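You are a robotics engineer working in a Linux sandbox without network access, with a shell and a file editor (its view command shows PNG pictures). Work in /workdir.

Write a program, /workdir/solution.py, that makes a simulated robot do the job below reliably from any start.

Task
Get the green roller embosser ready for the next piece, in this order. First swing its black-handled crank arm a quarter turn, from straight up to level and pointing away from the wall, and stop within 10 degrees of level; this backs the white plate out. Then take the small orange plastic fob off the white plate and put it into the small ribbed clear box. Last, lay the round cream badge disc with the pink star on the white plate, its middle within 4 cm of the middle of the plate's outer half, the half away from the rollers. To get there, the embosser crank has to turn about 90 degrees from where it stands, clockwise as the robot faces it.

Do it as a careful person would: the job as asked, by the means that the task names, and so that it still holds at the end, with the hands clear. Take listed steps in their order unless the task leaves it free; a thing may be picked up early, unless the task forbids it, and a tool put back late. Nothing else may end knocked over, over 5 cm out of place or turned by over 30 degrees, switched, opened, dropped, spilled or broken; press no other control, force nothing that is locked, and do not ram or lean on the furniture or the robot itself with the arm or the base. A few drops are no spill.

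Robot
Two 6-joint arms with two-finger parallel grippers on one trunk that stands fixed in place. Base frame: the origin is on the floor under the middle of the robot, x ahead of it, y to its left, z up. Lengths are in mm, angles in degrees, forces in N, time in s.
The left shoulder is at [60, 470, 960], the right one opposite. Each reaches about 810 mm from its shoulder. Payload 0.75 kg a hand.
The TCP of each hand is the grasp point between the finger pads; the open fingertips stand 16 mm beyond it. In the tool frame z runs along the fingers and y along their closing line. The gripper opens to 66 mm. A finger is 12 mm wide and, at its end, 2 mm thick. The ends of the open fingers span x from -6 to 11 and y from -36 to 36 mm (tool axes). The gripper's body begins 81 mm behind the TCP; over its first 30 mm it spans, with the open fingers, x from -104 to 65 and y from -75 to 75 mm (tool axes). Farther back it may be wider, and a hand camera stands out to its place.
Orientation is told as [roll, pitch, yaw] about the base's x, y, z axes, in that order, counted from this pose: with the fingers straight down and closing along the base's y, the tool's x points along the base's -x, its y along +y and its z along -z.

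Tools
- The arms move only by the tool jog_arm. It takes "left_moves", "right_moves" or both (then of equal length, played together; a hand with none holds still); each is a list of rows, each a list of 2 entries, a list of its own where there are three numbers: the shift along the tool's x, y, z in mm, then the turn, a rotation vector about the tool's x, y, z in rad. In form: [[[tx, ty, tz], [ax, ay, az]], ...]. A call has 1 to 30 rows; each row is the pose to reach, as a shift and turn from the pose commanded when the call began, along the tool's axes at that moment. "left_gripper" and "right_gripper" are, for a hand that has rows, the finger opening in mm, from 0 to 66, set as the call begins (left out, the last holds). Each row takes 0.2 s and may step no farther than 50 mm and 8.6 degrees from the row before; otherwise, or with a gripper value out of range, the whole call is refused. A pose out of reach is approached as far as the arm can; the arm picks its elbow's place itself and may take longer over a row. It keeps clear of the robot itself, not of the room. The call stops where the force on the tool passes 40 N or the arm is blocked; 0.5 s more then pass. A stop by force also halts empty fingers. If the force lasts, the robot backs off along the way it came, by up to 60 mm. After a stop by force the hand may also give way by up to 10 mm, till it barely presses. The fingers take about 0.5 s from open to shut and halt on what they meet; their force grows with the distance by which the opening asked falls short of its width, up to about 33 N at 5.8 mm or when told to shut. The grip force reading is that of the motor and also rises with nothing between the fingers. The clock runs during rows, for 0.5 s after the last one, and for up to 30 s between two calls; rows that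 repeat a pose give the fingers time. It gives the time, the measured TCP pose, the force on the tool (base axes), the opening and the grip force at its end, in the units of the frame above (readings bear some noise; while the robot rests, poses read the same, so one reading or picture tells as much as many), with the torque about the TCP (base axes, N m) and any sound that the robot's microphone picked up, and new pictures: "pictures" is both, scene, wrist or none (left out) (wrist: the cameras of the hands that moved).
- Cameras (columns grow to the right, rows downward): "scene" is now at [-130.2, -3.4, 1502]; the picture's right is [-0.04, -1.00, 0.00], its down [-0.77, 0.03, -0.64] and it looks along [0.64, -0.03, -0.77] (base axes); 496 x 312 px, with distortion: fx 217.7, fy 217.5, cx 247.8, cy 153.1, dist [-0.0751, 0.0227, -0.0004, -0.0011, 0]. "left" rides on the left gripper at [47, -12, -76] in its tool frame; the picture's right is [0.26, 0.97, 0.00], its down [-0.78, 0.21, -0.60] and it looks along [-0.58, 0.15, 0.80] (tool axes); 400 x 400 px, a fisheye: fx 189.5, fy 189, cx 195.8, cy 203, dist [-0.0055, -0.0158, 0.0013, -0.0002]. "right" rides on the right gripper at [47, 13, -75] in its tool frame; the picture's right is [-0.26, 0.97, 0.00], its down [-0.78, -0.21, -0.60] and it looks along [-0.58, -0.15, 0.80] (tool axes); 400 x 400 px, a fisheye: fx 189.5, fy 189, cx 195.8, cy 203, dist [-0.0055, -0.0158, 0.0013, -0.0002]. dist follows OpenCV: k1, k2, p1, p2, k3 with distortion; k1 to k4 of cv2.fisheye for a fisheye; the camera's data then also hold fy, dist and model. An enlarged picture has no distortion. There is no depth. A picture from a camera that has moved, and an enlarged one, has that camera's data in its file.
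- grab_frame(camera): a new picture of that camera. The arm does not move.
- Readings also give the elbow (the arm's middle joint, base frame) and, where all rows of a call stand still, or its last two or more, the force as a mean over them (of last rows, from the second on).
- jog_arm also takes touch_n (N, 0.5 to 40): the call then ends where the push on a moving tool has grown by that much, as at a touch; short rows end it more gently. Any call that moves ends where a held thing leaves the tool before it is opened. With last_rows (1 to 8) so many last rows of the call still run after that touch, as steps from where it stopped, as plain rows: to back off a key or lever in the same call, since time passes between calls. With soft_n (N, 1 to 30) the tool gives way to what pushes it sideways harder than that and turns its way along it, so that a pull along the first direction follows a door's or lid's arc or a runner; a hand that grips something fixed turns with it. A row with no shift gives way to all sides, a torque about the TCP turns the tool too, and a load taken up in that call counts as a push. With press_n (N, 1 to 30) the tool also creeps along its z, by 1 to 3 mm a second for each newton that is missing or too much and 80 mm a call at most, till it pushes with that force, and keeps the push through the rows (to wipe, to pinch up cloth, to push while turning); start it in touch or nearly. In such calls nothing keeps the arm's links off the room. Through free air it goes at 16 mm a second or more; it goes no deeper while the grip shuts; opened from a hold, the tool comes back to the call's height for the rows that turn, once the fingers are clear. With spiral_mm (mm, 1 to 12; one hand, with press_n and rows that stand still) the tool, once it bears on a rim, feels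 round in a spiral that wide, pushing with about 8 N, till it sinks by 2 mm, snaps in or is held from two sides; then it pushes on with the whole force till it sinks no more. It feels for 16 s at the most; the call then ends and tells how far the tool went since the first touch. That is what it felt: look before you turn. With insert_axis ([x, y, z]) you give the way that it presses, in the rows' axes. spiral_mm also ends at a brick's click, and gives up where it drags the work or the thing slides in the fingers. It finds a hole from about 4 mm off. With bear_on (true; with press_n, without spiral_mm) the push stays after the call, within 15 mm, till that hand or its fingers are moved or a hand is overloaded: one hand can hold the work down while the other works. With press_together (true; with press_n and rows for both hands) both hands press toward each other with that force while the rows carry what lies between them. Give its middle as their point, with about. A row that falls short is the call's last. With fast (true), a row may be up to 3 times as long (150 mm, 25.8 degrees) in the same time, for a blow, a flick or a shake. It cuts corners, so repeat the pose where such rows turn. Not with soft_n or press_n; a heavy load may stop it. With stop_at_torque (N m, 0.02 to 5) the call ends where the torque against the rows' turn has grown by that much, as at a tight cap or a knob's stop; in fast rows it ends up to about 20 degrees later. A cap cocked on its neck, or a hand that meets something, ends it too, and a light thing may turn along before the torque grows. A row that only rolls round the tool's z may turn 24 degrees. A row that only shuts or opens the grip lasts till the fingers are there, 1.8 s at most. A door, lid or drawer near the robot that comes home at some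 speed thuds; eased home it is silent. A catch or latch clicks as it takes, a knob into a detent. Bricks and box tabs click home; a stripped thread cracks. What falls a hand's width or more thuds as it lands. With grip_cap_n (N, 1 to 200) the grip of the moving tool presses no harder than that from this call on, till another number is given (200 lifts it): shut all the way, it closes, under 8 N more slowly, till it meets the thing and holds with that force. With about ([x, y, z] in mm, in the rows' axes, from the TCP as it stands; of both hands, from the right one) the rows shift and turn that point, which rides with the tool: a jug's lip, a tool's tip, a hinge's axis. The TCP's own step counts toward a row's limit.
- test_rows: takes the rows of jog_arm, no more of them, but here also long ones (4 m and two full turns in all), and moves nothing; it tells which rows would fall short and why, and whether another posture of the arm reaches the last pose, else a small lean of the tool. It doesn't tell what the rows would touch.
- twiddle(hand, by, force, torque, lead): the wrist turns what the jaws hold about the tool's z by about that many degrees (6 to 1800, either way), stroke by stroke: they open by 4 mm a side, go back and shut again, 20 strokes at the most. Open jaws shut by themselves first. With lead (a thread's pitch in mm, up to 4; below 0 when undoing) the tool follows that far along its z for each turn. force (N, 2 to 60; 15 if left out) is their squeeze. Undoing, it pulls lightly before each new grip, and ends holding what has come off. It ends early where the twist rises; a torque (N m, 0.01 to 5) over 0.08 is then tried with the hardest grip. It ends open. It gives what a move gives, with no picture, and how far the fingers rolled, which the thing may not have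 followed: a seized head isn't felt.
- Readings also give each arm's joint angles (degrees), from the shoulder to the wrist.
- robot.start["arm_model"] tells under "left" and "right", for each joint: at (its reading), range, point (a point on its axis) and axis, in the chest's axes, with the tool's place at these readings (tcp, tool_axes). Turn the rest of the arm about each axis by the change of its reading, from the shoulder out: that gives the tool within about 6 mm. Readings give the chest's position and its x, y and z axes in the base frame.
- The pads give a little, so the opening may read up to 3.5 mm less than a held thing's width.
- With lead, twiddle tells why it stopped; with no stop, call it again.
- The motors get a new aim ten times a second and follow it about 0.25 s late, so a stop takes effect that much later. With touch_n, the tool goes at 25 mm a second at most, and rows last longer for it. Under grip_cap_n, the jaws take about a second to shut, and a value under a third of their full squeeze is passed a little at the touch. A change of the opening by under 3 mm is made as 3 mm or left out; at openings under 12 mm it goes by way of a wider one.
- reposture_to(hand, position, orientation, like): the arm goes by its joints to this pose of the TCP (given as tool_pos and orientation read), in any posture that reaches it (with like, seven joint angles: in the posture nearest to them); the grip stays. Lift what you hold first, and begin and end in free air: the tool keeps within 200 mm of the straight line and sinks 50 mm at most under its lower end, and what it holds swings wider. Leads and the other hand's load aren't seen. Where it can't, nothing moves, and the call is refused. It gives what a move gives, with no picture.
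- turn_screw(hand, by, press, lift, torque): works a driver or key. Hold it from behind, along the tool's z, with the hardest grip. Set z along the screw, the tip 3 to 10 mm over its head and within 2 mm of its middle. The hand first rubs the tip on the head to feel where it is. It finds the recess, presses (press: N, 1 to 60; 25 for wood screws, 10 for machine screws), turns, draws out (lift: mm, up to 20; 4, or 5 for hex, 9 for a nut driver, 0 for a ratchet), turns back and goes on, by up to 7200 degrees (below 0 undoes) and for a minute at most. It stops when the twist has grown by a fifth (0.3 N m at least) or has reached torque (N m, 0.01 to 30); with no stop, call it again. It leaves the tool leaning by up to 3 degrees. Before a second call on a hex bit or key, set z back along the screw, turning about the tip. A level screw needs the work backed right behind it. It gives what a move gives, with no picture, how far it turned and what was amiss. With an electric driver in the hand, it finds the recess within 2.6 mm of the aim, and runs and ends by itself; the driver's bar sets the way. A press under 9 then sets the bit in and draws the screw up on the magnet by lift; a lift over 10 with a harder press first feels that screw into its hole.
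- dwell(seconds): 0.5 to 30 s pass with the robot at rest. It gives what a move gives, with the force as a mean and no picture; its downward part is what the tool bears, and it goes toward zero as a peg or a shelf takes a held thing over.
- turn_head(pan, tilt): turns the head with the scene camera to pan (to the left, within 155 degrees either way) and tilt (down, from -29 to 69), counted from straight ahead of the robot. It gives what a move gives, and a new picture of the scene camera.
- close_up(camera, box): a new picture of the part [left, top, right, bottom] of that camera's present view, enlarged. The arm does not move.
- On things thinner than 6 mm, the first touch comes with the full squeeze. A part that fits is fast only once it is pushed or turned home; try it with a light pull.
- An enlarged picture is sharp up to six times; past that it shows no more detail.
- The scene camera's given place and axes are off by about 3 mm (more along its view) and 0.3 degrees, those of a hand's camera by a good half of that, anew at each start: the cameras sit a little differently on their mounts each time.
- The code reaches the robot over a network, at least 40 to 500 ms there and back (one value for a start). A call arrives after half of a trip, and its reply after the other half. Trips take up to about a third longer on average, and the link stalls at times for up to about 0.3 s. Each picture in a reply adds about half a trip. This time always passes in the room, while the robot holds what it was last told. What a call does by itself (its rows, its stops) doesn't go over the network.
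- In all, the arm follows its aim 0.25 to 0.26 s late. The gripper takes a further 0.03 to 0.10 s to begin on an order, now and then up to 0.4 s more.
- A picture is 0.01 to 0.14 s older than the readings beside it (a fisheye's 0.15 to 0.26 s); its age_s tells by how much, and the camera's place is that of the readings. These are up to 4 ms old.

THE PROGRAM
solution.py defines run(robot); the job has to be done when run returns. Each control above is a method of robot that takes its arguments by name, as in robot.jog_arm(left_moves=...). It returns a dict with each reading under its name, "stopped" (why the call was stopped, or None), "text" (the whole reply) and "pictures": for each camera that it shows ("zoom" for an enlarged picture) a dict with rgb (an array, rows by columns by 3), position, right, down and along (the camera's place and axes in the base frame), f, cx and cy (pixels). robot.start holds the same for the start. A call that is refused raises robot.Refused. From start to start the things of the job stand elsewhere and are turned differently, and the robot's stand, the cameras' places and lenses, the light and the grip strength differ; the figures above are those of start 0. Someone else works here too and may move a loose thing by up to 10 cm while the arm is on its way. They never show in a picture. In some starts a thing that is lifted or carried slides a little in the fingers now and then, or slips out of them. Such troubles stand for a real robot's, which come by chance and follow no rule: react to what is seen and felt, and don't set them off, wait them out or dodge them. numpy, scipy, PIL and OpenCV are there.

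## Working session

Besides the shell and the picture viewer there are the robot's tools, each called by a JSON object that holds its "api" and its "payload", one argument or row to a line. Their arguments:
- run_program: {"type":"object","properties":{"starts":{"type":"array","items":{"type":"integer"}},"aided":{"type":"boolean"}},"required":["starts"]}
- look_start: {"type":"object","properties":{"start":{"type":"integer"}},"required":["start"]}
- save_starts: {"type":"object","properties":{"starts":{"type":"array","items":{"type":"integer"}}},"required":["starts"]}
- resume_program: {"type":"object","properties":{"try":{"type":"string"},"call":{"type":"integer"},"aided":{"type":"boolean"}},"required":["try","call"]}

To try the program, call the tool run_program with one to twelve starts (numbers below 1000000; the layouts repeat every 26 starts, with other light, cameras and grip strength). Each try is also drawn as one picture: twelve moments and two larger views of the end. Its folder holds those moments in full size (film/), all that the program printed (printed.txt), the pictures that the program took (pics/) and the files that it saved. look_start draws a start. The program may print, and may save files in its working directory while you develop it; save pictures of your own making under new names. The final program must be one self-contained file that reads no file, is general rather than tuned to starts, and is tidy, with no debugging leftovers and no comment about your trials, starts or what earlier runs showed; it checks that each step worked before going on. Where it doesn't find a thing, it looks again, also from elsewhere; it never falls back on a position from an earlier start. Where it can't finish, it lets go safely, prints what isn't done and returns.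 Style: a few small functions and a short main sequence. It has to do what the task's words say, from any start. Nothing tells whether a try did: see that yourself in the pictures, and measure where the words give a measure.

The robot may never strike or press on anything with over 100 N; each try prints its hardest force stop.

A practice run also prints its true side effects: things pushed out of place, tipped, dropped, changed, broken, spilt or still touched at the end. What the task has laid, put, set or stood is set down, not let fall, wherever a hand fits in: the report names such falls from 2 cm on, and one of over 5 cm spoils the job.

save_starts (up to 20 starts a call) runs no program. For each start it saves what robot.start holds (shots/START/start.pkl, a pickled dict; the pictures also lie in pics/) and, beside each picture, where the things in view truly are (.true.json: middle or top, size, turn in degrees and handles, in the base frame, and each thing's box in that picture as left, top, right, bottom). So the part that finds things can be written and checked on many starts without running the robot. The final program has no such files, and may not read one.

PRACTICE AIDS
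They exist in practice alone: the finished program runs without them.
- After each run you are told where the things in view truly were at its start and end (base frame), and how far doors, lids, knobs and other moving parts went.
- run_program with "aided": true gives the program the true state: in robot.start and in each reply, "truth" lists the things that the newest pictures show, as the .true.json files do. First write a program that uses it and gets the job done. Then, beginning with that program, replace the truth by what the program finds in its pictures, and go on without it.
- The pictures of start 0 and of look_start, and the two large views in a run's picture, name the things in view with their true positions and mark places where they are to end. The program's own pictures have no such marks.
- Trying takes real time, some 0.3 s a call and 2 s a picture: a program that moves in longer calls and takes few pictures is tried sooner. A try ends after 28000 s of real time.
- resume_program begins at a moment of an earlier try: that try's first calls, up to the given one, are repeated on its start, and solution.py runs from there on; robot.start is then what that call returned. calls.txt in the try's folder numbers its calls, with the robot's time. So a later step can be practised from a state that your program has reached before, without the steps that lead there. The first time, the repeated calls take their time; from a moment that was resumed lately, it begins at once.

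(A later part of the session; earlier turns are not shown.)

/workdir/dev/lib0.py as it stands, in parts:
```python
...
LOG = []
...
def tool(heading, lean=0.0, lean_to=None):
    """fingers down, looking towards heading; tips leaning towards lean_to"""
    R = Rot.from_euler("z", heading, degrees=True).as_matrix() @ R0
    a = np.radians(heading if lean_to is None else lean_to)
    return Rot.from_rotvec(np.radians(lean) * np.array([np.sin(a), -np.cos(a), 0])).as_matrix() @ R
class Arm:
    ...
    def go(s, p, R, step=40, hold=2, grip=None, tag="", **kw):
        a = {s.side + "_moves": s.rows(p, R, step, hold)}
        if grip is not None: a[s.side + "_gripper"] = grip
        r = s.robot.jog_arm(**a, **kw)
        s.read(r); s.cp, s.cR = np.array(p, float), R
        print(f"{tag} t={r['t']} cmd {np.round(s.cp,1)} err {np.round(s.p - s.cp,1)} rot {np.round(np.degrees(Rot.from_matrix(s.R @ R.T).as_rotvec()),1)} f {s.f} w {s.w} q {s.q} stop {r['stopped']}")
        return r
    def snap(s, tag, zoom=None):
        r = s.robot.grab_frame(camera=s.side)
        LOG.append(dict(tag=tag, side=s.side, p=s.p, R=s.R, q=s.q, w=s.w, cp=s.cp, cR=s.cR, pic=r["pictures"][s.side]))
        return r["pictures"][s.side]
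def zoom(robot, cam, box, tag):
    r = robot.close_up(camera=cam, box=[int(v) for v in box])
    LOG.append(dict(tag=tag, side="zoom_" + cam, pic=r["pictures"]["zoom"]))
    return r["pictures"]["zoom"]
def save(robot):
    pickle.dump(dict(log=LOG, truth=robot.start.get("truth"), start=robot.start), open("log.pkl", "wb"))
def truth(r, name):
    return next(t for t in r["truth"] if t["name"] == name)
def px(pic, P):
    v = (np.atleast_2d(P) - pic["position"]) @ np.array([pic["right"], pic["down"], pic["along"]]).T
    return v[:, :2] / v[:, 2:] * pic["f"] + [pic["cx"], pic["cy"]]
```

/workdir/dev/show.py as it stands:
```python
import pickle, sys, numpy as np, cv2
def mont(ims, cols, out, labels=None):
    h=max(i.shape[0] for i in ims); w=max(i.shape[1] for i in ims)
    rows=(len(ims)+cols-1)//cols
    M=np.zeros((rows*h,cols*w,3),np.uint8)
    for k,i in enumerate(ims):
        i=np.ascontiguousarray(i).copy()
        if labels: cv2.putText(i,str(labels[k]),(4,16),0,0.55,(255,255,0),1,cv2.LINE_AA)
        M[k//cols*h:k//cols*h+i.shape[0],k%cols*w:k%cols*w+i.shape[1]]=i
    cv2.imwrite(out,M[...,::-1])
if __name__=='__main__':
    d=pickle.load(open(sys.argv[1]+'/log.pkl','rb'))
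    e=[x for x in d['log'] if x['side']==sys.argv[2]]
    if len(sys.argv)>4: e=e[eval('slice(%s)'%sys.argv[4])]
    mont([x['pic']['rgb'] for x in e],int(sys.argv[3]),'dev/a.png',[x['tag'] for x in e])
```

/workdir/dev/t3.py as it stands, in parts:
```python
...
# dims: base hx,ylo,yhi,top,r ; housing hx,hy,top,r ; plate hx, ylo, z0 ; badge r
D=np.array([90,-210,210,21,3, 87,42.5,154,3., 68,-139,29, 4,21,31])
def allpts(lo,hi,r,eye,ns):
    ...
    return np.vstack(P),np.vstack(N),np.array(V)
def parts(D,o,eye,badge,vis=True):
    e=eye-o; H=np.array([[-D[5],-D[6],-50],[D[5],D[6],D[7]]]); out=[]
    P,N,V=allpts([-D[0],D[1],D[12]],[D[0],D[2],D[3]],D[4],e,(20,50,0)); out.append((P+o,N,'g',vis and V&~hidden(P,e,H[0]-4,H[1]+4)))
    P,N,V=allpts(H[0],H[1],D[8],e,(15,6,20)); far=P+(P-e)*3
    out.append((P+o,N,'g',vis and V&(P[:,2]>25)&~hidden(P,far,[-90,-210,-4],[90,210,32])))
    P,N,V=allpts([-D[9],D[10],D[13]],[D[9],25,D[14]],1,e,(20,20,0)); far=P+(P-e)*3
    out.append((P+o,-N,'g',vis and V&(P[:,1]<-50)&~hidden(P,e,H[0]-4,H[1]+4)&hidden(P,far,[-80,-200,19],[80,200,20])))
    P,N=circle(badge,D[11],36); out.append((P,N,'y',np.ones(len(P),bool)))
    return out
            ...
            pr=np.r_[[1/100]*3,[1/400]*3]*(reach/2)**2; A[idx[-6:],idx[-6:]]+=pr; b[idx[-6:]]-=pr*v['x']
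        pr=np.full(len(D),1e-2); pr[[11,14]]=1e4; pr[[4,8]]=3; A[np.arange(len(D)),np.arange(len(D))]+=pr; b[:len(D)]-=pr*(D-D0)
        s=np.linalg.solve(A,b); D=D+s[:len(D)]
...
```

```bash
cd /workdir; sed -i 's/pr\[\[11,14\]\]=1e4/pr[[14]]=1e4/' dev/t3.py; sed -i "s/def parts(D,o,eye,badge,vis=True):/def parts(D,o,eye,badge,vis=True):\n    badge=badge+[0,0,D[15]]/; s/ 4,21,31\])/ 4,21,31,0])/" dev/t3.py; time python3 dev/t3.py | tail -46
```

```text
2 [  89.3 -210.   209.7   19.1    3.4   87.8   42.9  154.1    2.7   68.6
 -140.9   27.9    7.    23.8   31.     1.1] 5734 0.1615873419011588
2 [  89.3 -210.   209.7   19.1    3.4   87.7   42.9  154.     2.7   68.6
 -140.9   27.9    6.9   23.8   31.     1. ] 5732 0.15912096306405324
start [-0.1  4.8  3.9  2.1 -1.6 -4. ] tool [-2.1 -1.6  4. ] 168 0.17 [35.9, -6.2, 0.0, 63.4, 0.0, 123.3, 35.8]
p0 [ 3.1  3.   4.   2.3 -1.7 -4.6] tool [-2.3 -1.7  4.6] 187 0.14 [44.0, 13.9, 0.0, 58.9, -0.1, 107.3, 43.9]
p1 [ 3.8  2.5  4.4  2.5 -1.4 -4.9] tool [-2.4 -1.4  5. ] 182 0.13 [40.0, 22.1, 0.0, 60.3, -0.1, 97.0, 40.1]
p2 [ 4.1  0.7  4.   2.3 -1.5 -4.9] tool [-2.7  0.5  4.9] 165 0.12 [39.9, 22.6, 0.0, 60.3, 0.0, 97.1, -5.1]
p3 [ 3.7 -0.2  3.4  1.8 -1.3 -4.9] tool [-1.3  1.9  4.9] 150 0.13 [39.9, 22.8, 0.0, 60.1, 0.1, 97.3, -50.1]
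p4 [ 2.2  3.8  4.   2.6 -1.1 -4.9] tool [-1.1 -2.6  4.9] 153 0.12 [39.7, 22.9, 0.0, 60.2, 0.2, 97.4, 84.6]
p5 [ 3.3  4.1  3.5  1.9 -1.7 -5.6] tool [-1.9 -1.7  5.6] 132 0.18 [40.6, 24.6, 0.0, 73.7, 0.0, 81.3, 41.3]
p6 [ 3.7  2.5  3.9  2.3 -1.4 -5.9] tool [-2.2 -1.4  6. ] 99 0.2 [41.4, 28.7, 0.0, 79.0, 0.0, 71.9, 41.6]
p7 [ 4.5  1.9  3.5  2.4 -1.9 -5.2] tool [-2.4 -1.9  5.2] 125 0.21 [58.2, 34.8, 0.0, 59.9, -0.2, 85.4, 58.5]
p8 [ 4.3  1.5  2.8  3.  -1.8 -5.2] tool [-2.9 -1.8  5.2] 98 0.29 [58.3, 37.2, 0.0, 68.4, -0.2, 74.1, 58.6]
p9 [ 4.6  1.9  3.   2.9 -1.7 -4.8] tool [-2.9 -1.7  4.8] 84 0.31 [58.4, 39.7, 0.0, 71.8, -0.2, 68.1, 58.5]
p10 [ 4.4 -0.6  2.4  2.3 -1.5 -5.7] tool [-2.7  1.2  5.6] 91 0.23 [58.4, 39.5, 0.0, 69.3, -0.3, 74.0, -1.1]
p11 [ 3.9  0.1  2.6  1.6 -2.1 -5.4] tool [-2.9  0.3  5.2] 119 0.17 [58.4, 36.4, 0.0, 60.5, -0.3, 85.8, -1.1]
p15 [ 2.6  4.7  4.5  2.3 -0.4 -4.8] tool [-2.4 -0.4  4.8] 139 0.16 [11.5, 2.7, 0.0, 76.2, 0.3, 102.0, 11.3]
start [-6.6  2.   3.3 -0.6  0.9 -4.3] tool [0.5 0.9 4.3] 165 0.15 [23.5, -17.3, 0.0, 74.3, 0.0, 123.3, 23.3]
p0 [-2.8  2.7  4.2 -0.2  1.5 -4. ] tool [0.1 1.5 4. ] 178 0.11 [43.5, -1.7, 0.0, 80.6, 0.0, 101.8, 43.3]
p1 [-1.7  1.2  4.1 -0.2  1.6 -3.8] tool [0.2 1.6 3.8] 181 0.09 [39.2, 7.5, 0.0, 82.0, 0.0, 90.3, 39.1]
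p2 [-2.4  2.3  3.6 -0.3  1.4 -3.7] tool [1.2 0.8 3.7] 166 0.1 [39.0, 7.7, 0.0, 82.1, -0.1, 90.2, -5.7]
p3 [-1.2  4.2  3.7 -0.6  1.5 -3.7] tool [ 1.5 -0.6  3.7] 147 0.17 [39.0, 7.7, 0.0, 82.4, -0.2, 90.1, -50.6]
p4 [-0.6  0.4  4.  -0.3  1.8 -3.7] tool [-1.   1.4  3.7] 163 0.1 [39.0, 7.7, 0.0, 82.4, -0.3, 90.0, 83.8]
p5 [-2.   2.2  4.4 -0.5  1.5 -3.4] tool [0.5 1.5 3.4] 139 0.14 [39.9, 11.1, 0.0, 94.5, -0.2, 74.4, 40.4]
p6 [-0.9  0.4  3.5  0.1  1.8 -3.3] tool [-0.   1.8  3.3] 105 0.21 [41.1, 16.1, 0.0, 99.4, -0.2, 64.3, 41.2]
p7 [-1.   2.7  4.4  0.3  1.5 -3.4] tool [-0.3  1.5  3.5] 123 0.16 [60.4, 19.9, 0.0, 84.5, -0.4, 76.0, 60.5]
p8 [ 0.6  0.3  3.6  1.7  2.  -2.5] tool [-1.7  2.   2.6] 101 0.28 [60.5, 24.2, 0.0, 90.9, -0.5, 64.8, 60.7]
p9 [ 0.5  0.2  3.7  2.4  2.4 -1.7] tool [-2.4  2.4  1.7] 86 0.36 [60.5, 27.7, 0.0, 93.1, -0.5, 59.2, 60.8]
p10 [-0.4  2.7  3.1  0.6  1.6 -2.9] tool [0.9 1.3 3. ] 92 0.18 [60.5, 26.3, 0.0, 91.4, -0.4, 64.7, 0.7]
p11 [-1.   3.3  3.3  0.2  1.5 -3.3] tool [1.  0.9 3.3] 121 0.14 [60.6, 21.8, 0.0, 85.0, -0.4, 75.7, 0.7]
p15 [-1.9 -0.3  3.4 -1.2  1.2 -3.9] tool [1.2 1.2 3.9] 157 0.1 [3.5, -9.2, 0.0, 89.6, 0.2, 100.1, 3.4]
start [-4.   3.1  1.6 -2.4  0.5 -0.7] tool [2.4 0.5 0.7] 173 0.18 [36.7, -1.0, 0.0, 57.4, 0.0, 124.1, 36.6]
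p0 [-1.7  2.8  1.4 -2.1  1.7 -0.1] tool [2.1 1.7 0.1] 183 0.18 [53.8, 13.9, 0.0, 59.9, -0.1, 106.5, 53.5]
p1 [-1.5  2.5  1.8 -2.4  1.6  0.4] tool [ 2.4  1.6 -0.4] 179 0.17 [48.6, 21.8, 0.0, 60.6, -0.1, 97.2, 48.5]
p2 [ 0.   0.9  1.3 -2.4  1.8  0.4] tool [ 2.9 -0.4 -0.4] 165 0.16 [48.5, 22.4, 0.0, 60.6, -0.1, 97.1, 3.7]
p3 [-0.1 -0.   1.  -2.6  2.   0.4] tool [ 2.  -2.6 -0.4] 146 0.24 [48.5, 22.4, 0.0, 60.6, -0.2, 96.9, -41.4]
p4 [-2.1  3.5  1.9 -2.3  1.8  0.4] tool [ 0.4  2.9 -0.4] 167 0.17 [48.6, 22.5, 0.0, 60.7, -0.1, 96.9, 93.3]
p5 [-1.4  3.5  1.3 -2.9  1.6  1.1] tool [ 2.9  1.6 -1.1] 145 0.15 [49.1, 24.2, 0.0, 74.3, 0.0, 81.1, 49.4]
p6 [-0.2  1.7  1.7 -2.4  1.9  1.5] tool [ 2.4  1.9 -1.5] 109 0.16 [49.8, 28.9, 0.0, 78.2, 0.0, 72.4, 49.7]
p7 [-0.2  1.3  2.8 -1.3  2.6  1. ] tool [ 1.3  2.6 -1. ] 123 0.17 [65.5, 39.6, 0.0, 51.1, 0.0, 89.4, 65.5]
p8 [-0.6  1.5  2.6 -1.4  2.3  1.8] tool [ 1.4  2.3 -1.8] 93 0.3 [65.7, 41.2, 0.0, 60.5, -0.3, 77.9, 65.7]
p9 [-0.6  1.8  1.7 -1.6  1.8  2.7] tool [ 1.5  1.8 -2.7] 79 0.32 [65.8, 44.0, 0.0, 63.6, -0.3, 72.1, 65.8]
p10 [ 0.6 -1.   1.7 -0.8  3.   1.5] tool [ 3.   0.8 -1.4] 83 0.3 [65.9, 44.0, 0.0, 60.7, -0.5, 77.8, 6.3]
p11 [-0.2  0.5  2.2 -1.9  2.4  1. ] tool [ 3.1 -0.4 -0.9] 118 0.2 [65.9, 41.7, 0.0, 51.8, -0.5, 89.2, 6.2]
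p15 [-1.   2.3  0.6 -3.1  0.4  0.3] tool [ 3.1  0.4 -0.2] 153 0.19 [21.7, -4.4, 0.0, 85.0, 0.1, 100.2, 21.5]
real	0m25.874s
user	0m25.829s
sys	0m0.200s
```

```bash
cd /workdir; cat > dev/e2.py <<'E'
def rx(a): return Rot.from_euler("x", a, degrees=True).as_matrix()
def run(robot):
    L = Arm(robot, "left")
    piv = np.array(truth(robot.start, "embosser crank")["pivot"]); o = np.array([piv[0], piv[1], 0])
    r = robot.turn_head(pan=15, tilt=45); sc = r["pictures"]["scene"]
    def zs(P, h, tag):
        u = px(sc, P)[0]; zoom(robot, "scene", [u[0]-h*1.59, u[1]-h, u[0]+h*1.59, u[1]+h], tag)
    L.go(o + [-150, -120, 1120], tool(0)); L.snap("over")
    def pose(th, out=0):
        R = rx(th - 55) @ tool(0, 30)
        return piv + rx(th) @ [62, 0, 75] - out * R[:, 2], R
    L.go(*pose(0, 90)); L.snap("pre"); zs(L.p, 40, "pre")
    L.go(*pose(0, 0), step=15); L.snap("at")
    L.go(L.cp + pose(0, 0)[0] - L.p, L.cR); L.snap("at2"); zs(L.p, 30, "at")
    r = L.go(L.cp, L.cR, grip=0, hold=4); print(r["left_grip_force"]); L.snap("grip"); zs(L.p, 30, "grip")
    p0 = L.p.copy()
    for th in range(8, 150, 8):
        r = L.go(*pose(th), hold=0, pictures="scene", tag=str(th))
        d = L.p - p0; m = np.degrees(np.arctan2(-d[1], 75 + d[2]))
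        print("   meas", round(m, 1), round(np.hypot(d[1], 75 + d[2]), 1), "true", [t["now"] - 180 for t in r["truth"] if t["name"] == "embosser crank"], r["left_torque"])
        if m > 86: break
    zs(L.p, 30, "end"); L.snap("end")
    L.go(L.p, L.R, tag="relax")
    r = L.go(L.cp, L.cR, grip=66, hold=3, pictures="scene"); print([t["now"] for t in r["truth"] if "now" in t])
    L.go(L.cp - 100 * L.cR[:, 2], L.cR); L.snap("off")
    L.go(o + [-150, -120, 1120], tool(0)); L.snap("over2")
    L.go(o + [-200, 100, 1150], tool(0)); zs(o + [-60, -60, 870], 55, "done")
    save(robot)
E
cat dev/lib0.py dev/e2.py > solution.py
```

```text
(no output)
```

{"api": "run_program", "payload": {
  "starts": [0,8,3],
  "aided": true
}}

```text
start 0: the program ran to its end; ended at 33 s after 36 calls; force stops 0; side effects: none; picture: runs/006_start0/film.png
truly, at the start (base frame, mm): embosser crank middle [501.0, 250.0, 977.0], turned to 180.0 degrees (shut 0.0, open 720.0); prepaid fob middle [370.0, 145.0, 835.0], turned -90.0 degrees; ribbed clear box middle [440.0, -25.0, 825.0], turned -90.0 degrees; printed badge front middle [280.0, -20.0, 802.0], turned -90.0 degrees; embosser platen top top [370.0, 195.0, 831.0], turned 0.0 degrees; embosser roller middle [370.0, 250.0, 853.0], turned to 143.2 degrees (shut 0.0, open 360.0); embosser platen middle [370.0, 195.0, 826.0], slid to 55.0 (shut 0.0, open 220.0)
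truly, at the end (base frame, mm): embosser crank middle [501.0, 199.0, 917.0], turned to 81.2 degrees (shut 0.0, open 720.0); prepaid fob middle [370.0, 115.0, 835.0], turned -90.0 degrees; ribbed clear box middle [440.0, -25.0, 825.0], turned -90.0 degrees; printed badge front middle [280.0, -20.0, 802.0], turned -90.0 degrees; embosser platen top top [370.0, 165.0, 831.0], turned 0.0 degrees; embosser roller middle [370.0, 250.0, 853.0], turned to 64.6 degrees (shut 0.0, open 360.0); glitter shaker middle [510.0, 584.0, 1278.0], turned 8.0 degrees; embosser platen middle [370.0, 165.0, 826.0], slid to 24.8 (shut 0.0, open 220.0); glitter shaker middle [553.0, 584.0, 1278.0], turned 0.0 degrees; glitter shaker middle [598.0, 584.0, 1278.0], turned 3.0 degrees
truly, parts that move: embosser crank turns from 0 (shut) to 720 (open) degrees: 180 at the start, 81.2 to 180 on the way, 81.2 at the end; embosser roller turns from 0 (shut) to 360 (open) degrees: 143.2 at the start, 64.6 to 143.2 on the way, 64.6 at the end; embosser platen slides from 0 (shut) to 220 (open) mm: 55 at the start, 24.8 to 55 on the way, 24.8 at the end; laminator power switch turns from -24 (shut) to 24 (open) degrees: -24 at the start, -24 to -24 on the way, -24 at the end
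0.4, -0.49, -0.01]
40 t=17.0 cmd [522.  201.8 982.5] err [ 4.9  2.4 10.2] rot [-1.1 -1.4  0.1] f [-1.4  5.1  0.1] w 21.6 q [31.0, 14.7, 0.0, 90.4, -5.6, 40.2, 38.4] stop None
   meas 33.4 81.3 true [-38.0] [-0.4, -0.39, -0.21]
48 t=17.8 cmd [522.  194.3 975.2] err [ 5.8  1.8 12.7] rot [-1.7 -2.1 -0. ] f [1.9 4.3 0. ] w 21.6 q [34.4, 17.6, 0.0, 86.4, -15.6, 45.7, 44.5] stop None
   meas 40.0 82.3 true [-45.30000000000001] [-0.52, -0.36, -0.21]
56 t=18.6 cmd [522.  187.8 966.9] err [ 6.2  0.4 14.9] rot [-1.7 -2.5 -0.3] f [6.  3.7 1.4] w 21.6 q [37.7, 21.2, 0.0, 81.8, -23.7, 52.2, 48.1] stop None
   meas 46.8 83.3 true [-53.099999999999994] [-0.55, -0.24, -0.29]
64 t=19.5 cmd [522.  182.6 957.9] err [ 6.8 -1.9 16.2] rot [-1.7 -2.4 -0.6] f [5.6 1.4 1.4] w 21.6 q [40.6, 25.5, 0.0, 76.7, -29.7, 59.4, 49.3] stop None
   meas 54.2 84.2 true [-61.2] [-0.58, -0.44, -0.26]
72 t=20.5 cmd [522.  178.7 948.2] err [ 7.1 -4.  16.9] rot [-1.6 -2.6 -1. ] f [4.8 2.  2.5] w 21.6 q [43.3, 30.2, 0.0, 71.8, -35.6, 66.1, 49.8] stop None
   meas 61.5 84.5 true [-69.5] [-0.5, -0.4, -0.3]
80 t=21.3 cmd [522.  176.1 938. ] err [ 7.1 -6.1 17.5] rot [-1.9 -3.1 -1.4] f [7.2 1.2 2.8] w 21.6 q [45.5, 34.6, 0.0, 67.7, -40.9, 71.9, 49.6] stop None
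   meas 68.8 84.8 true [-77.7] [-0.4, -0.28, -0.34]
88 t=22.1 cmd [522.  175.  927.6] err [ 7.1 -8.2 14.4] rot [-2.2 -2.6 -1.6] f [4.9 2.1 1.7] w 21.6 q [47.2, 39.8, 0.0, 63.1, -45.0, 77.7, 48.2] stop None
   meas 78.2 84.0 true [-88.0] [-0.41, -0.3, -0.26]
96 t=22.9 cmd [522.  175.4 917.2] err [ 7.  -9.5 10.7] rot [-2.  -2.4 -1.7] f [5.6 2.5 0.5] w 21.6 q [48.7, 45.1, 0.0, 58.7, -49.7, 83.3, 46.4] stop None
   meas 87.9 83.2 true [-98.5] [-0.41, -0.38, -0.37]
relax t=24.4 cmd [529.  165.9 927.9] err [ 0.3 -0.6 -0.6] rot [ 0.2 -0.1 -0.1] f [-6.6  8.8  0.4] w 21.6 q [48.7, 45.3, 0.0, 58.5, -49.8, 83.3, 46.3] stop None
 t=26.2 cmd [529.  165.9 927.9] err [ 0.  -0.7 -1. ] rot [ 0.   0.1 -0.1] f [-1.9  3.1  2.8] w 65.9 q [48.7, 45.3, 0.0, 58.5, -49.7, 83.3, 46.3] stop None
[81.2, 24.8, 64.6]
 t=27.8 cmd [474.7 112.9 993. ] err [-0.7  1.3 -8.3] rot [ 0.8  0.4 -0. ] f [-8.6 14.  -4.7] w 65.9 q [56.5, 45.5, 0.0, 47.0, -48.7, 97.1, 42.3] stop None
 t=30.3 cmd [ 310.  130. 1120.] err [  1.3  -3.3 -12.6] rot [ 1.5  0.6 -0.2] f [ 14.9 -20.1  10.2] w 65.9 q [54.0, 16.2, 0.0, 59.2, -0.3, 106.2, 53.7] stop None
 t=32.5 cmd [ 260.  350. 1150.] err [ 2.7 -3.  -1.3] rot [0.1 0.2 0.2] f [ 9.5 -7.4  9. ] w 65.9 q [31.2, -20.5, 0.0, 93.8, 0.0, 107.0, 31.4] stop None

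start 8: the program ran to its end; ended at 30 s after 33 calls; force stops 3, the hardest at 40 N; side effects: none; picture: runs/006_start8/film.png
truly, at the start (base frame, mm): embosser crank middle [551.0, 250.0, 977.0], turned to 180.0 degrees (shut 0.0, open 720.0); prepaid fob middle [420.0, 145.0, 835.0], turned -90.0 degrees; ribbed clear box middle [490.0, -25.0, 825.0], turned -90.0 degrees; printed badge front middle [330.0, -20.0, 802.0], turned -90.0 degrees; embosser platen top top [420.0, 195.0, 831.0], turned 0.0 degrees; glitter shaker middle [560.0, 584.0, 1278.0], turned 8.0 degrees; glitter shaker middle [603.0, 584.0, 1278.0], turned 0.0 degrees; glitter shaker middle [648.0, 584.0, 1278.0], turned 3.0 degrees; taped case of key rings middle [620.0, 655.0, 1310.0], turned 0.0 degrees; embosser roller middle [420.0, 250.0, 853.0], turned to 143.2 degrees (shut 0.0, open 360.0); glitter shaker middle [691.0, 584.0, 1278.0], turned 13.0 degrees; embosser platen middle [420.0, 195.0, 826.0], slid to 55.0 (shut 0.0, open 220.0)
truly, at the end (base frame, mm): embosser crank middle [551.0, 200.0, 940.0], turned to 106.4 degrees (shut 0.0, open 720.0); prepaid fob middle [420.0, 123.0, 835.0], turned -90.0 degrees; ribbed clear box middle [490.0, -25.0, 825.0], turned -90.0 degrees; printed badge front middle [330.0, -20.0, 802.0], turned -90.0 degrees; embosser platen top top [420.0, 173.0, 831.0], turned 0.0 degrees; embosser roller middle [420.0, 250.0, 853.0], turned to 84.7 degrees (shut 0.0, open 360.0); glitter shaker middle [560.0, 584.0, 1278.0], turned 8.0 degrees; embosser platen middle [420.0, 173.0, 826.0], slid to 32.5 (shut 0.0, open 220.0); glitter shaker middle [603.0, 584.0, 1278.0], turned 0.0 degrees; glitter shaker middle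 [648.0, 584.0, 1278.0], turned 3.0 degrees
truly, parts that move: embosser crank turns from 0 (shut) to 720 (open) degrees: 180 at the start, 106.4 to 180 on the way, 106.4 at the end; embosser roller turns from 0 (shut) to 360 (open) degrees: 143.2 at the start, 84.7 to 143.2 on the way, 84.7 at the end; embosser platen slides from 0 (shut) to 220 (open) mm: 55 at the start, 32.5 to 55 on the way, 32.5 at the end
-4.4] w 15.1 q [24.8, 21.5, 0.0, 83.9, 9.5, 40.5, 28.2] stop None
   meas 35.3 62.4 true [-31.099999999999994] [-0.5, 0.06, 0.61]
40 t=16.7 cmd [572.  201.8 982.5] err [ -7.6   4.3 -18.4] rot [-0.2  3.2  1.9] f [-29.5  16.   -5.5] w 15.1 q [28.2, 24.2, 0.0, 79.8, -2.5, 45.7, 35.8] stop None
   meas 46.4 59.5 true [-39.599999999999994] [-0.71, -0.13, 0.5]
48 t=17.9 cmd [572.  194.3 975.2] err [ -8.9   6.2 -22.2] rot [0.8 3.5 1.9] f [-2.8  0.1  0.9] w 15.1 q [31.5, 27.9, 0.0, 75.0, -12.2, 52.5, 40.5] stop stopped in row 1 (left hand): the force on the tool passed its limit at 40 N (the readings are from after the stop); the commanded pose is now the measured one
   meas 58.5 57.1 true [-48.5] [0.14, -0.63, 0.14]
56 t=18.9 cmd [572.  187.8 966.9] err [-10.1  10.4 -22.1] rot [0.1 3.8 2.3] f [-18.5  15.2  -1.1] w 14.8 q [34.0, 31.1, 0.0, 70.9, -18.8, 58.4, 43.1] stop None
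   meas 67.0 55.4 true [-54.599999999999994] [-0.64, -0.2, -0.17]
64 t=19.7 cmd [572.  182.6 957.9] err [-10.8  13.3 -23.5] rot [0.1 4.1 2.5] f [-23.5  20.   -0.5] w 14.8 q [36.3, 35.1, 0.0, 66.3, -25.0, 64.9, 44.0] stop None
   meas 78.0 54.5 true [-62.400000000000006] [-0.63, -0.25, -0.25]
72 t=21.1 cmd [572.  178.7 948.2] err [-11.   16.5 -25.1] rot [0.8 5.  3.3] f [-1.  -0.7  1.8] w 14.8 q [38.5, 40.5, 0.0, 59.8, -30.4, 73.1, 43.5] stop stopped in row 2 (left hand): the force on the tool passed its limit at 40 N (the readings are from after the stop); the commanded pose is now the measured one
   meas 90.0 54.0 true [-70.8] [0.04, -0.4, -0.13]
relax t=22.2 cmd [561.  195.2 923.1] err [-1.5 -0.7 -4.1] rot [-0.9  0.2  0.3] f [-7.7  8.6  0.1] w 14.6 q [38.4, 40.4, 0.0, 60.7, -29.7, 72.1, 44.2] stop stopped in row 3 (left hand): the force on the tool passed its limit at 40 N (the readings are from after the stop); the commanded pose is now the measured one
 t=23.9 cmd [561.  195.2 923.1] err [-1.2  0.8 -3.6] rot [-0.4  0.1  0.3] f [-12.3  11.3  -2.8] w 65.5 q [38.4, 40.4, 0.0, 60.6, -30.1, 72.5, 44.2] stop None
[106.4, 84.7, 32.5]
 t=25.5 cmd [ 520.   166.  1009.5] err [ -1.5   0.1 -20.2] rot [1.  1.1 0.2] f [ 0.   0.9 -7.7] w 65.5 q [43.9, 36.7, 0.0, 53.7, -29.7, 85.7, 42.7] stop None
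 t=27.5 cmd [ 360.  130. 1120.] err [  1.7  -2.8 -17.1] rot [ 1.   0.2 -0. ] f [ 6.1 -5.4 -3.4] w 65.5 q [48.8, 23.4, 0.0, 49.0, -0.5, 108.5, 48.6] stop None
 t=29.8 cmd [ 310.  350. 1150.] err [ 3.1  0.1 -7.6] rot [-0.5 -0.4  0.2] f [11.7 -6.1  7.8] w 65.5 q [25.1, -13.4, 0.0, 88.7, 0.3, 104.3, 25.3] stop None

start 3: the program ran to its end; ended at 47 s after 36 calls; force stops 0; side effects: none; picture: runs/006_start3/film.png
truly, at the start (base frame, mm): embosser crank middle [501.0, 200.0, 977.0], turned to 180.0 degrees (shut 0.0, open 720.0); prepaid fob middle [370.0, 95.0, 835.0], turned -90.0 degrees; ribbed clear box middle [440.0, -75.0, 825.0], turned -90.0 degrees; printed badge front middle [280.0, -70.0, 802.0], turned -90.0 degrees; embosser platen top top [370.0, 145.0, 831.0], turned 0.0 degrees; glitter shaker middle [510.0, 534.0, 1278.0], turned 8.0 degrees; glitter shaker middle [553.0, 534.0, 1278.0], turned 0.0 degrees; taped case of key rings middle [570.0, 605.0, 1310.0], turned 0.0 degrees; embosser roller middle [370.0, 200.0, 853.0], turned to 143.2 degrees (shut 0.0, open 360.0)
truly, at the end (base frame, mm): embosser crank middle [501.0, 150.0, 910.0], turned to 73.4 degrees (shut 0.0, open 720.0); prepaid fob middle [370.0, 62.0, 835.0], turned -90.0 degrees; ribbed clear box middle [440.0, -75.0, 825.0], turned -90.0 degrees; printed badge front middle [280.0, -70.0, 802.0], turned -90.0 degrees; embosser platen top top [370.0, 112.0, 831.0], turned 0.0 degrees; embosser roller middle [370.0, 200.0, 853.0], turned to 58.4 degrees (shut 0.0, open 360.0); glitter shaker middle [510.0, 534.0, 1278.0], turned 8.0 degrees; embosser platen middle [370.0, 112.0, 826.0], slid to 22.4 (shut 0.0, open 220.0); glitter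 shaker middle [553.0, 534.0, 1278.0], turned 0.0 degrees; glitter shaker middle [598.0, 534.0, 1278.0], turned 3.0 degrees; glitter shaker middle [641.0, 534.0, 1278.0], turned 13.0 degrees; taped case of key rings middle [570.0, 605.0, 1310.0], turned 0.0 degrees
truly, parts that move: embosser crank turns from 0 (shut) to 720 (open) degrees: 180 at the start, 73.4 to 180 on the way, 73.4 at the end; embosser roller turns from 0 (shut) to 360 (open) degrees: 143.2 at the start, 58.4 to 143.2 on the way, 58.4 at the end; embosser platen slides from 0 (shut) to 220 (open) mm: 55 at the start, 22.4 to 55 on the way, 22.4 at the end; laminator power switch turns from -24 (shut) to 24 (open) degrees: -24 at the start, -24 to -24 on the way, -24 at the end; laminator front upper roller turns from 0 (shut) to 360 (open) degrees: 0 at the start, 0 to 0 on the way, 0 at the end; embosser roller bearings slides from 0 (shut) to 3 (open) mm: -0 at the start, -0 to -0 on the way, -0 at the end
ot [-0.9 -2.4 -0.5] f [-2.8  4.6  2.4] w 21.6 q [36.6, 19.7, 0.0, 82.6, -10.4, 43.0, 45.4] stop None
   meas 32.9 85.4 true [-35.099999999999994] [-0.45, -0.49, -0.27]
48 t=25.7 cmd [522.  144.3 975.2] err [ 6.3 -0.4 15.4] rot [-0.8 -2.6 -0.8] f [-0.8  5.5  2.3] w 21.6 q [39.8, 23.7, 0.0, 76.6, -18.7, 50.7, 49.1] stop None
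   meas 40.2 86.6 true [-43.19999999999999] [-0.52, -0.44, -0.45]
56 t=27.0 cmd [522.  137.8 966.9] err [ 6.7 -2.3 16.9] rot [-1.3 -2.6 -1.2] f [-0.1  4.9  3.2] w 21.6 q [42.6, 28.1, 0.0, 70.4, -24.5, 58.3, 50.2] stop None
   meas 47.3 87.5 true [-51.30000000000001] [-0.48, -0.32, -0.34]
64 t=28.3 cmd [522.  132.6 957.9] err [ 6.8 -4.5 17.7] rot [-1.4 -2.8 -1.3] f [2.7 3.1 3.6] w 21.6 q [45.2, 32.9, 0.0, 64.2, -30.1, 65.6, 50.4] stop None
   meas 54.5 88.1 true [-59.599999999999994] [-0.48, -0.22, -0.39]
72 t=29.7 cmd [522.  128.7 948.2] err [ 6.6 -7.7 15.2] rot [-1.6 -3.  -1.5] f [3.5 2.8 1.7] w 21.6 q [47.5, 38.5, 0.0, 57.8, -35.2, 72.6, 49.6] stop None
   meas 63.7 87.9 true [-70.1] [-0.61, -0.25, -0.44]
80 t=31.0 cmd [522.  126.1 938. ] err [  5.7 -10.   10.2] rot [-1.6 -2.3 -1.7] f [ 0.9  4.  -0.4] w 21.6 q [49.4, 44.8, 0.0, 50.6, -39.4, 79.9, 47.3] stop None
   meas 74.1 87.0 true [-81.7] [-0.57, -0.28, -0.43]
88 t=32.2 cmd [522.  125.  927.6] err [  5.  -10.3   5.6] rot [-1.6 -1.9 -2. ] f [-0.4  7.1  0.1] w 21.8 q [50.9, 50.9, 0.0, 44.0, -43.8, 86.2, 44.3] stop None
   meas 84.1 85.6 true [-92.9] [-0.51, -0.31, -0.42]
96 t=33.8 cmd [522.  125.4 917.2] err [ 4.  -8.5 -1.9] rot [-0.8 -1.  -1.7] f [-3.7 10.8  0.8] w 21.4 q [52.0, 58.3, 0.0, 35.8, -48.7, 93.2, 39.8] stop None
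   meas 96.3 83.4 true [-106.1] [-0.35, -0.21, -0.42]
relax t=36.4 cmd [526.  116.9 915.3] err [ 0.6 -0.2 -0.9] rot [ 0.5 -0.1 -0.1] f [-21.4  27.3  -0.5] w 21.4 q [52.1, 59.0, 0.0, 34.8, -49.1, 93.7, 39.3] stop None
 t=38.2 cmd [526.  116.9 915.3] err [ 0.4 -0.5 -3.7] rot [ 0.7  0.3 -0.2] f [-3.6  3.5  1.8] w 65.6 q [52.1, 59.3, 0.0, 34.7, -49.0, 93.7, 39.0] stop None
[73.4, 22.4, 58.4, 0.0]
 t=39.8 cmd [473.2  62.5 980.5] err [ 25.2  25.9 -36.2] rot [ 1.   0.2 -0.3] f [-3.7  9.2 -0.2] w 65.6 q [55.9, 64.1, 0.0, 19.0, -50.2, 103.7, 32.9] stop None
 t=42.9 cmd [ 310.   80. 1120.] err [ 25.1  21.4 -43.7] rot [ 1.6  0.5 -0.4] f [ 12.1 -18.6   7.8] w 65.6 q [53.5, 23.0, 0.0, 54.8, -0.6, 103.8, 52.9] stop None
 t=45.9 cmd [ 260.  300. 1150.] err [ 25.8  23.  -32.7] rot [ 0.5  0.1 -0.1] f [ 9.8 -9.   7.6] w 65.6 q [33.3, -15.8, 0.0, 95.8, -0.3, 100.4, 33.2] stop None
```

```bash
cd /workdir; cut -c1-230 runs/006_start8/printed.txt | head -16; cut -c1-230 runs/006_start0/printed.txt | head -10; python3 - <<'E'
import sys; sys.path.insert(0,'dev')
from show import mont; import pickle
ims=[];lab=[]
for s in (0,8):
    d=pickle.load(open(f'runs/006_start{s}/log.pkl','rb'))
    for x in d['log']:
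        if x['side']=='zoom_scene' and x['tag'] in('at','grip','end'): ims.append(x['pic']['rgb']); lab.append(f"{s} {x['tag']}")
    for x in d['log']:
        if x['side']=='left' and x['tag'] in('pre','grip','end'): ims.append(x['pic']['rgb']); lab.append(f"{s} {x['tag']}")
mont(ims,3,'dev/a.png',lab)
E
```

```text
 t=4.0 cmd [ 360.  130. 1120.] err [-0.1  0.1  0.4] rot [ 0.6  0.2 -0.1] f [-16.   18.7 -16.6] w 66.0 q [48.7, 23.9, 0.0, 44.5, -0.2, 112.1, 48.5] stop None
 t=6.6 cmd [ 527.   313.8 1044.7] err [-1.7 -1.7  4.7] rot [ 0.2 -0.3 -0.4] f [ 1.4 -1.   7. ] w 66.0 q [2.5, 5.0, 0.0, 105.5, 67.8, 48.0, -21.3] stop None
 t=8.9 cmd [ 572.  250. 1000.] err [-3.6  2.1 -1.1] rot [ 0.4  0.6 -0.2] f [-15.5   5.    0.9] w 66.0 q [10.6, 17.3, 0.0, 98.1, 72.1, 39.5, -23.0] stop None
 t=10.2 cmd [ 575.6  247.9 1001.1] err [-2.2  1.  -1. ] rot [ 0.3  0.3 -0.3] f [-16.8   4.8  -1.2] w 66.0 q [10.9, 18.1, 0.0, 96.7, 71.8, 39.4, -22.3] stop None
 t=12.3 cmd [ 575.6  247.9 1001.1] err [-2.1  1.3 -3. ] rot [-0.4  1.7  0.6] f [-16.2   3.3   0.4] w 15.6 q [10.8, 18.3, 0.0, 96.6, 71.7, 39.4, -20.6] stop None
33.2
8 t=13.6 cmd [572.  239.6 999.3] err [-0.3 -0.9 -4.5] rot [-1.5  2.4  1.4] f [-0.2  0.1  0.8] w 15.3 q [14.1, 17.9, 0.0, 94.3, 57.9, 36.1, -8.8] stop None
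   meas 8.3 72.5 true [-8.699999999999989] [-0.38, 1.1, -0.04]
16 t=14.3 cmd [572.  229.3 997.1] err [-2.   2.  -7.6] rot [-1.5  2.6  1.9] f [-15.3   4.8   0.2] w 15.1 q [17.5, 18.1, 0.0, 91.5, 41.1, 34.8, 4.6] stop None
   meas 15.1 68.8 true [-14.5] [-0.35, 0.69, 0.36]
24 t=15.1 cmd [572.  219.5 993.5] err [ -4.1   2.2 -11.1] rot [-1.2  2.6  2. ] f [-18.4   7.5  -2.3] w 15.1 q [21.2, 19.3, 0.0, 88.1, 24.1, 36.2, 17.8] stop None
   meas 24.9 65.4 true [-22.69999999999999] [-0.5, 0.22, 0.62]
32 t=15.9 cmd [572.  210.3 988.6] err [ -5.8   2.8 -14.6] rot [-0.7  3.   1.8] f [-25.1  12.1  -4.4] w 15.1 q [24.8, 21.5, 0.0, 83.9, 9.5, 40.5, 28.2] stop None
   meas 35.3 62.4 true [-31.099999999999994] [-0.5, 0.06, 0.61]
40 t=16.7 cmd [572.  201.8 982.5] err [ -7.6   4.3 -18.4] rot [-0.2  3.2  1.9] f [-29.5  16.   -5.5] w 15.1 q [28.2, 24.2, 0.0, 79.8, -2.5, 45.7, 35.8] stop None
   meas 46.4 59.5 true [-39.599999999999994] [-0.71, -0.13, 0.5]
 t=3.3 cmd [ 310.  130. 1120.] err [-3.5  4.3  0.4] rot [ 0.3 -0.  -0.2] f [-11.   15.6 -11.1] w 65.9 q [53.8, 13.8, 0.0, 60.1, -0.1, 106.4, 53.5] stop None
 t=6.0 cmd [ 477.   313.8 1044.7] err [-2.5 -0.1  6.9] rot [-0.1 -0.7 -0.1] f [ 1.7 -1.2  5.8] w 65.9 q [2.6, -4.3, 0.0, 116.7, 70.1, 47.1, -24.1] stop None
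 t=8.4 cmd [ 522.  250. 1000.] err [-2.7  0.8  0.6] rot [-0.3  0.5 -0.1] f [-12.9   3.8   0.7] w 65.9 q [12.0, 9.2, 0.0, 109.9, 77.9, 37.4, -28.7] stop None
 t=9.7 cmd [524.7 249.2 999.4] err [-2.9  0.4  1.4] rot [-0.2  0.4 -0.1] f [-13.8   4.4   0.9] w 65.9 q [12.1, 9.7, 0.0, 109.4, 77.9, 37.4, -28.7] stop None
 t=11.9 cmd [524.7 249.2 999.4] err [-2.5 -0.2  0.4] rot [ 0.1 -0.  -0.6] f [-10.7   4.7   2.4] w 21.6 q [12.2, 9.9, 0.0, 109.3, 77.9, 37.4, -29.3] stop None
33.4
8 t=13.3 cmd [522.  239.6 999.3] err [ 1.1 -0.2  1.2] rot [-0.2 -0.4 -0.6] f [5.5 1.6 3.7] w 21.6 q [15.8, 9.3, 0.0, 106.1, 62.6, 32.8, -17.0] stop None
   meas 7.2 76.3 true [-8.599999999999994] [-0.11, 0.26, -0.58]
16 t=14.3 cmd [522.  229.3 997.1] err [1.8 1.2 3.1] rot [-0.4 -0.7  0.1] f [ 0.3  0.8 -0.4] w 21.6 q [19.7, 9.3, 0.0, 103.0, 43.4, 30.0, -0.4] stop None
   meas 13.8 77.6 true [-15.699999999999989] [-0.32, -0.03, -0.31]
```

View /workdir/dev/a.png

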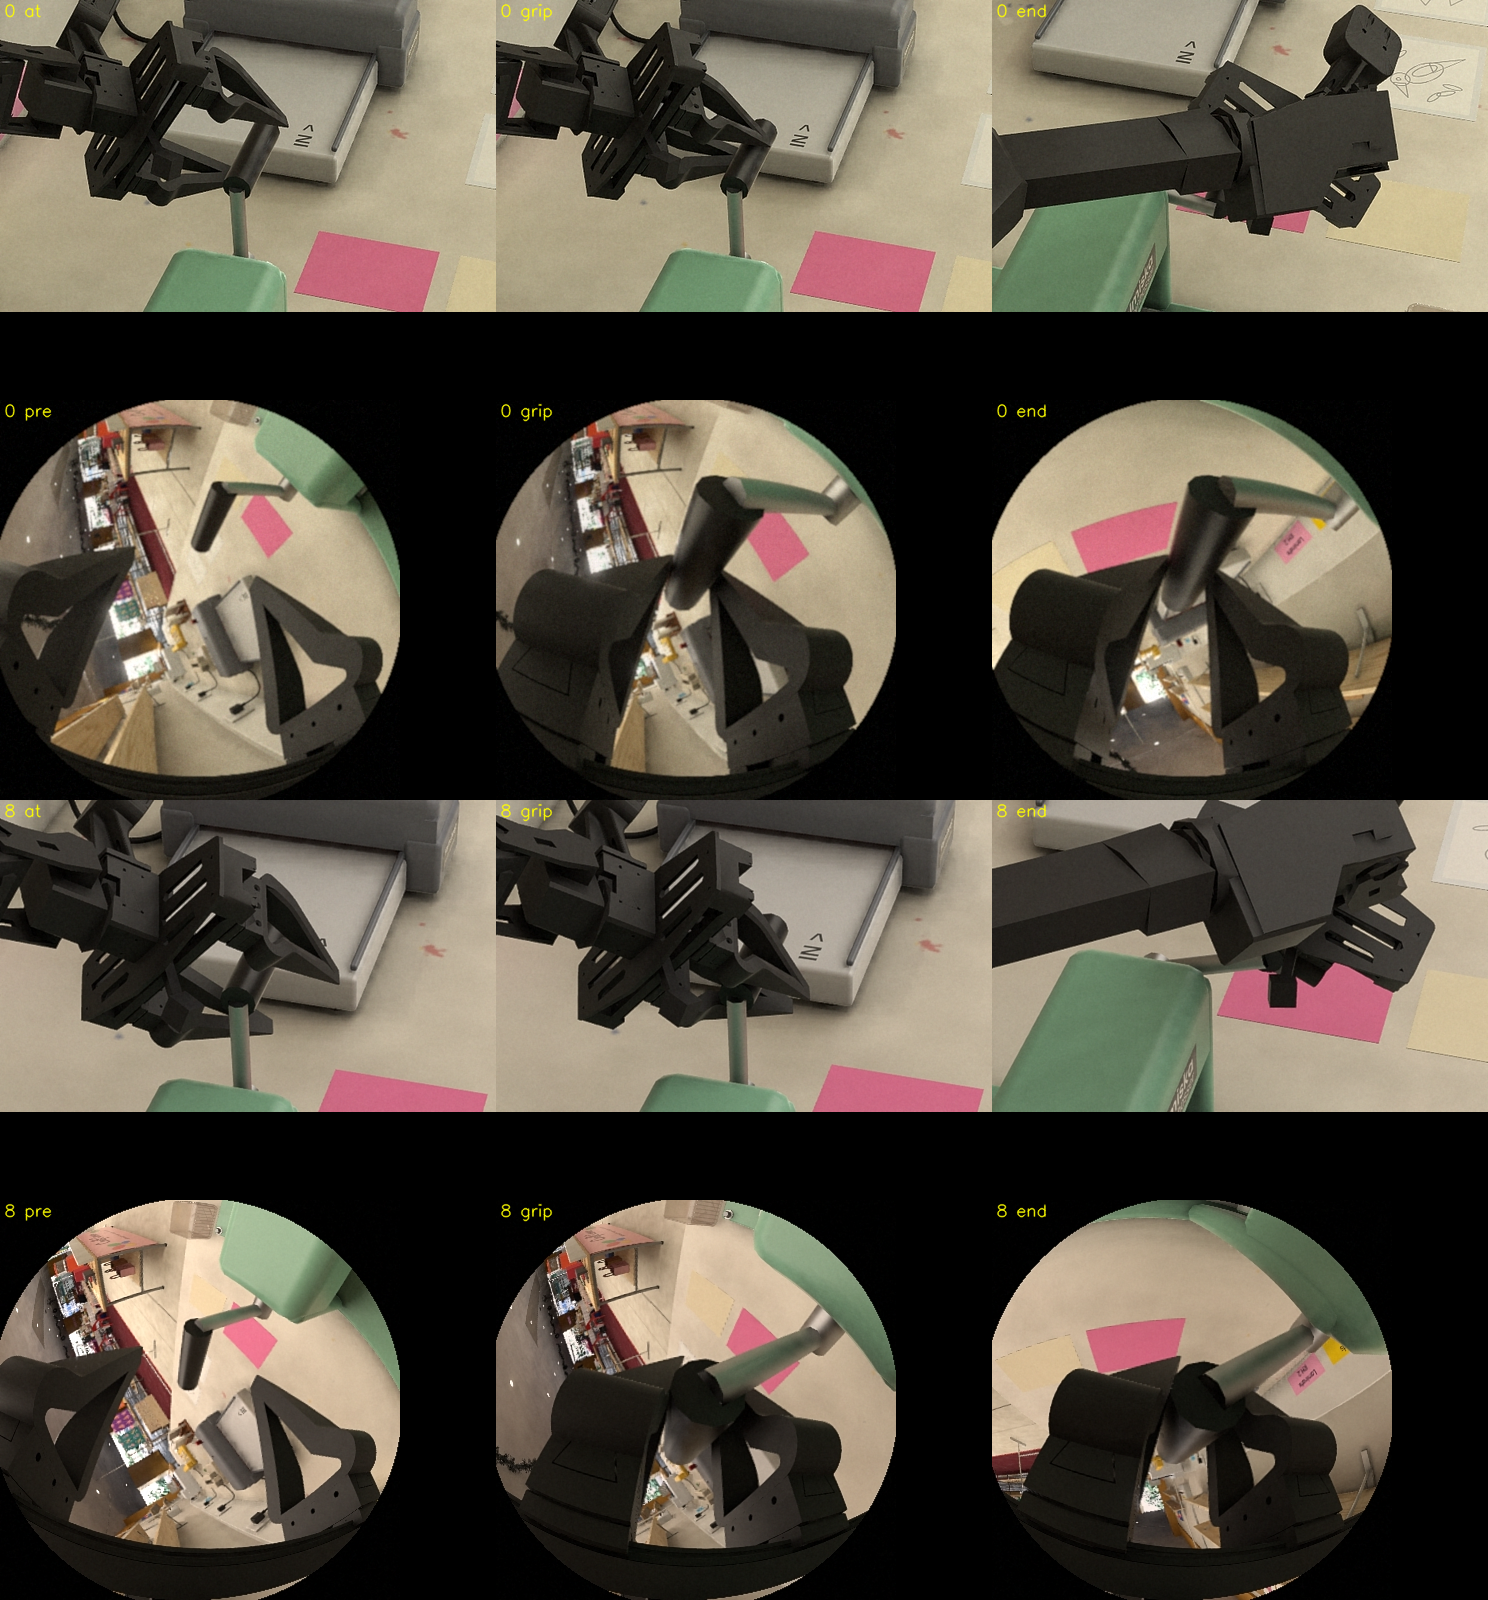

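```bash
cd /workdir; cat > dev/e3.py <<'E'
def run(robot):
    L = Arm(robot, "left")
    r = robot.turn_head(pan=5, tilt=42); sc = r["pictures"]["scene"]
    def zs(P, h, tag):
        u = px(sc, P)[0]; zoom(robot, "scene", [u[0]-h*1.59, u[1]-h, u[0]+h*1.59, u[1]+h], tag); LOG[-1].update(p=L.p, R=L.R)
    P = np.array([290., 0, 1090]); v = P + [20, 0, 40] - sc["position"]; v /= np.linalg.norm(v)
    z = np.array([0, 0, -1.]); z -= v * (v @ z); z /= np.linalg.norm(z)
    z = Rot.from_rotvec(v * np.radians(-35)).apply(z)
    for tag, x in (("front", -v), ("side", np.cross(v, z)), ("side2", -np.cross(v, z))):
        R = np.array([x, np.cross(z, x), z]).T
        r = L.go(P, R, grip=30); print(r["text"][:300]); zs(L.p - 45 * L.R[:, 2], 33, tag)
        if tag == "side": L.go(P, np.array([-v, np.cross(z, -v), z]).T)
    print(robot.test_rows(left_moves=[[[-600, 0, 0], [0, 0, 0]]])["text"])
    r = L.go(P + [400, -100, 0], tool(0)); print(r["text"])
    save(robot)
E
cat dev/lib0.py dev/e3.py > solution.py
```

```text
(no output)
```

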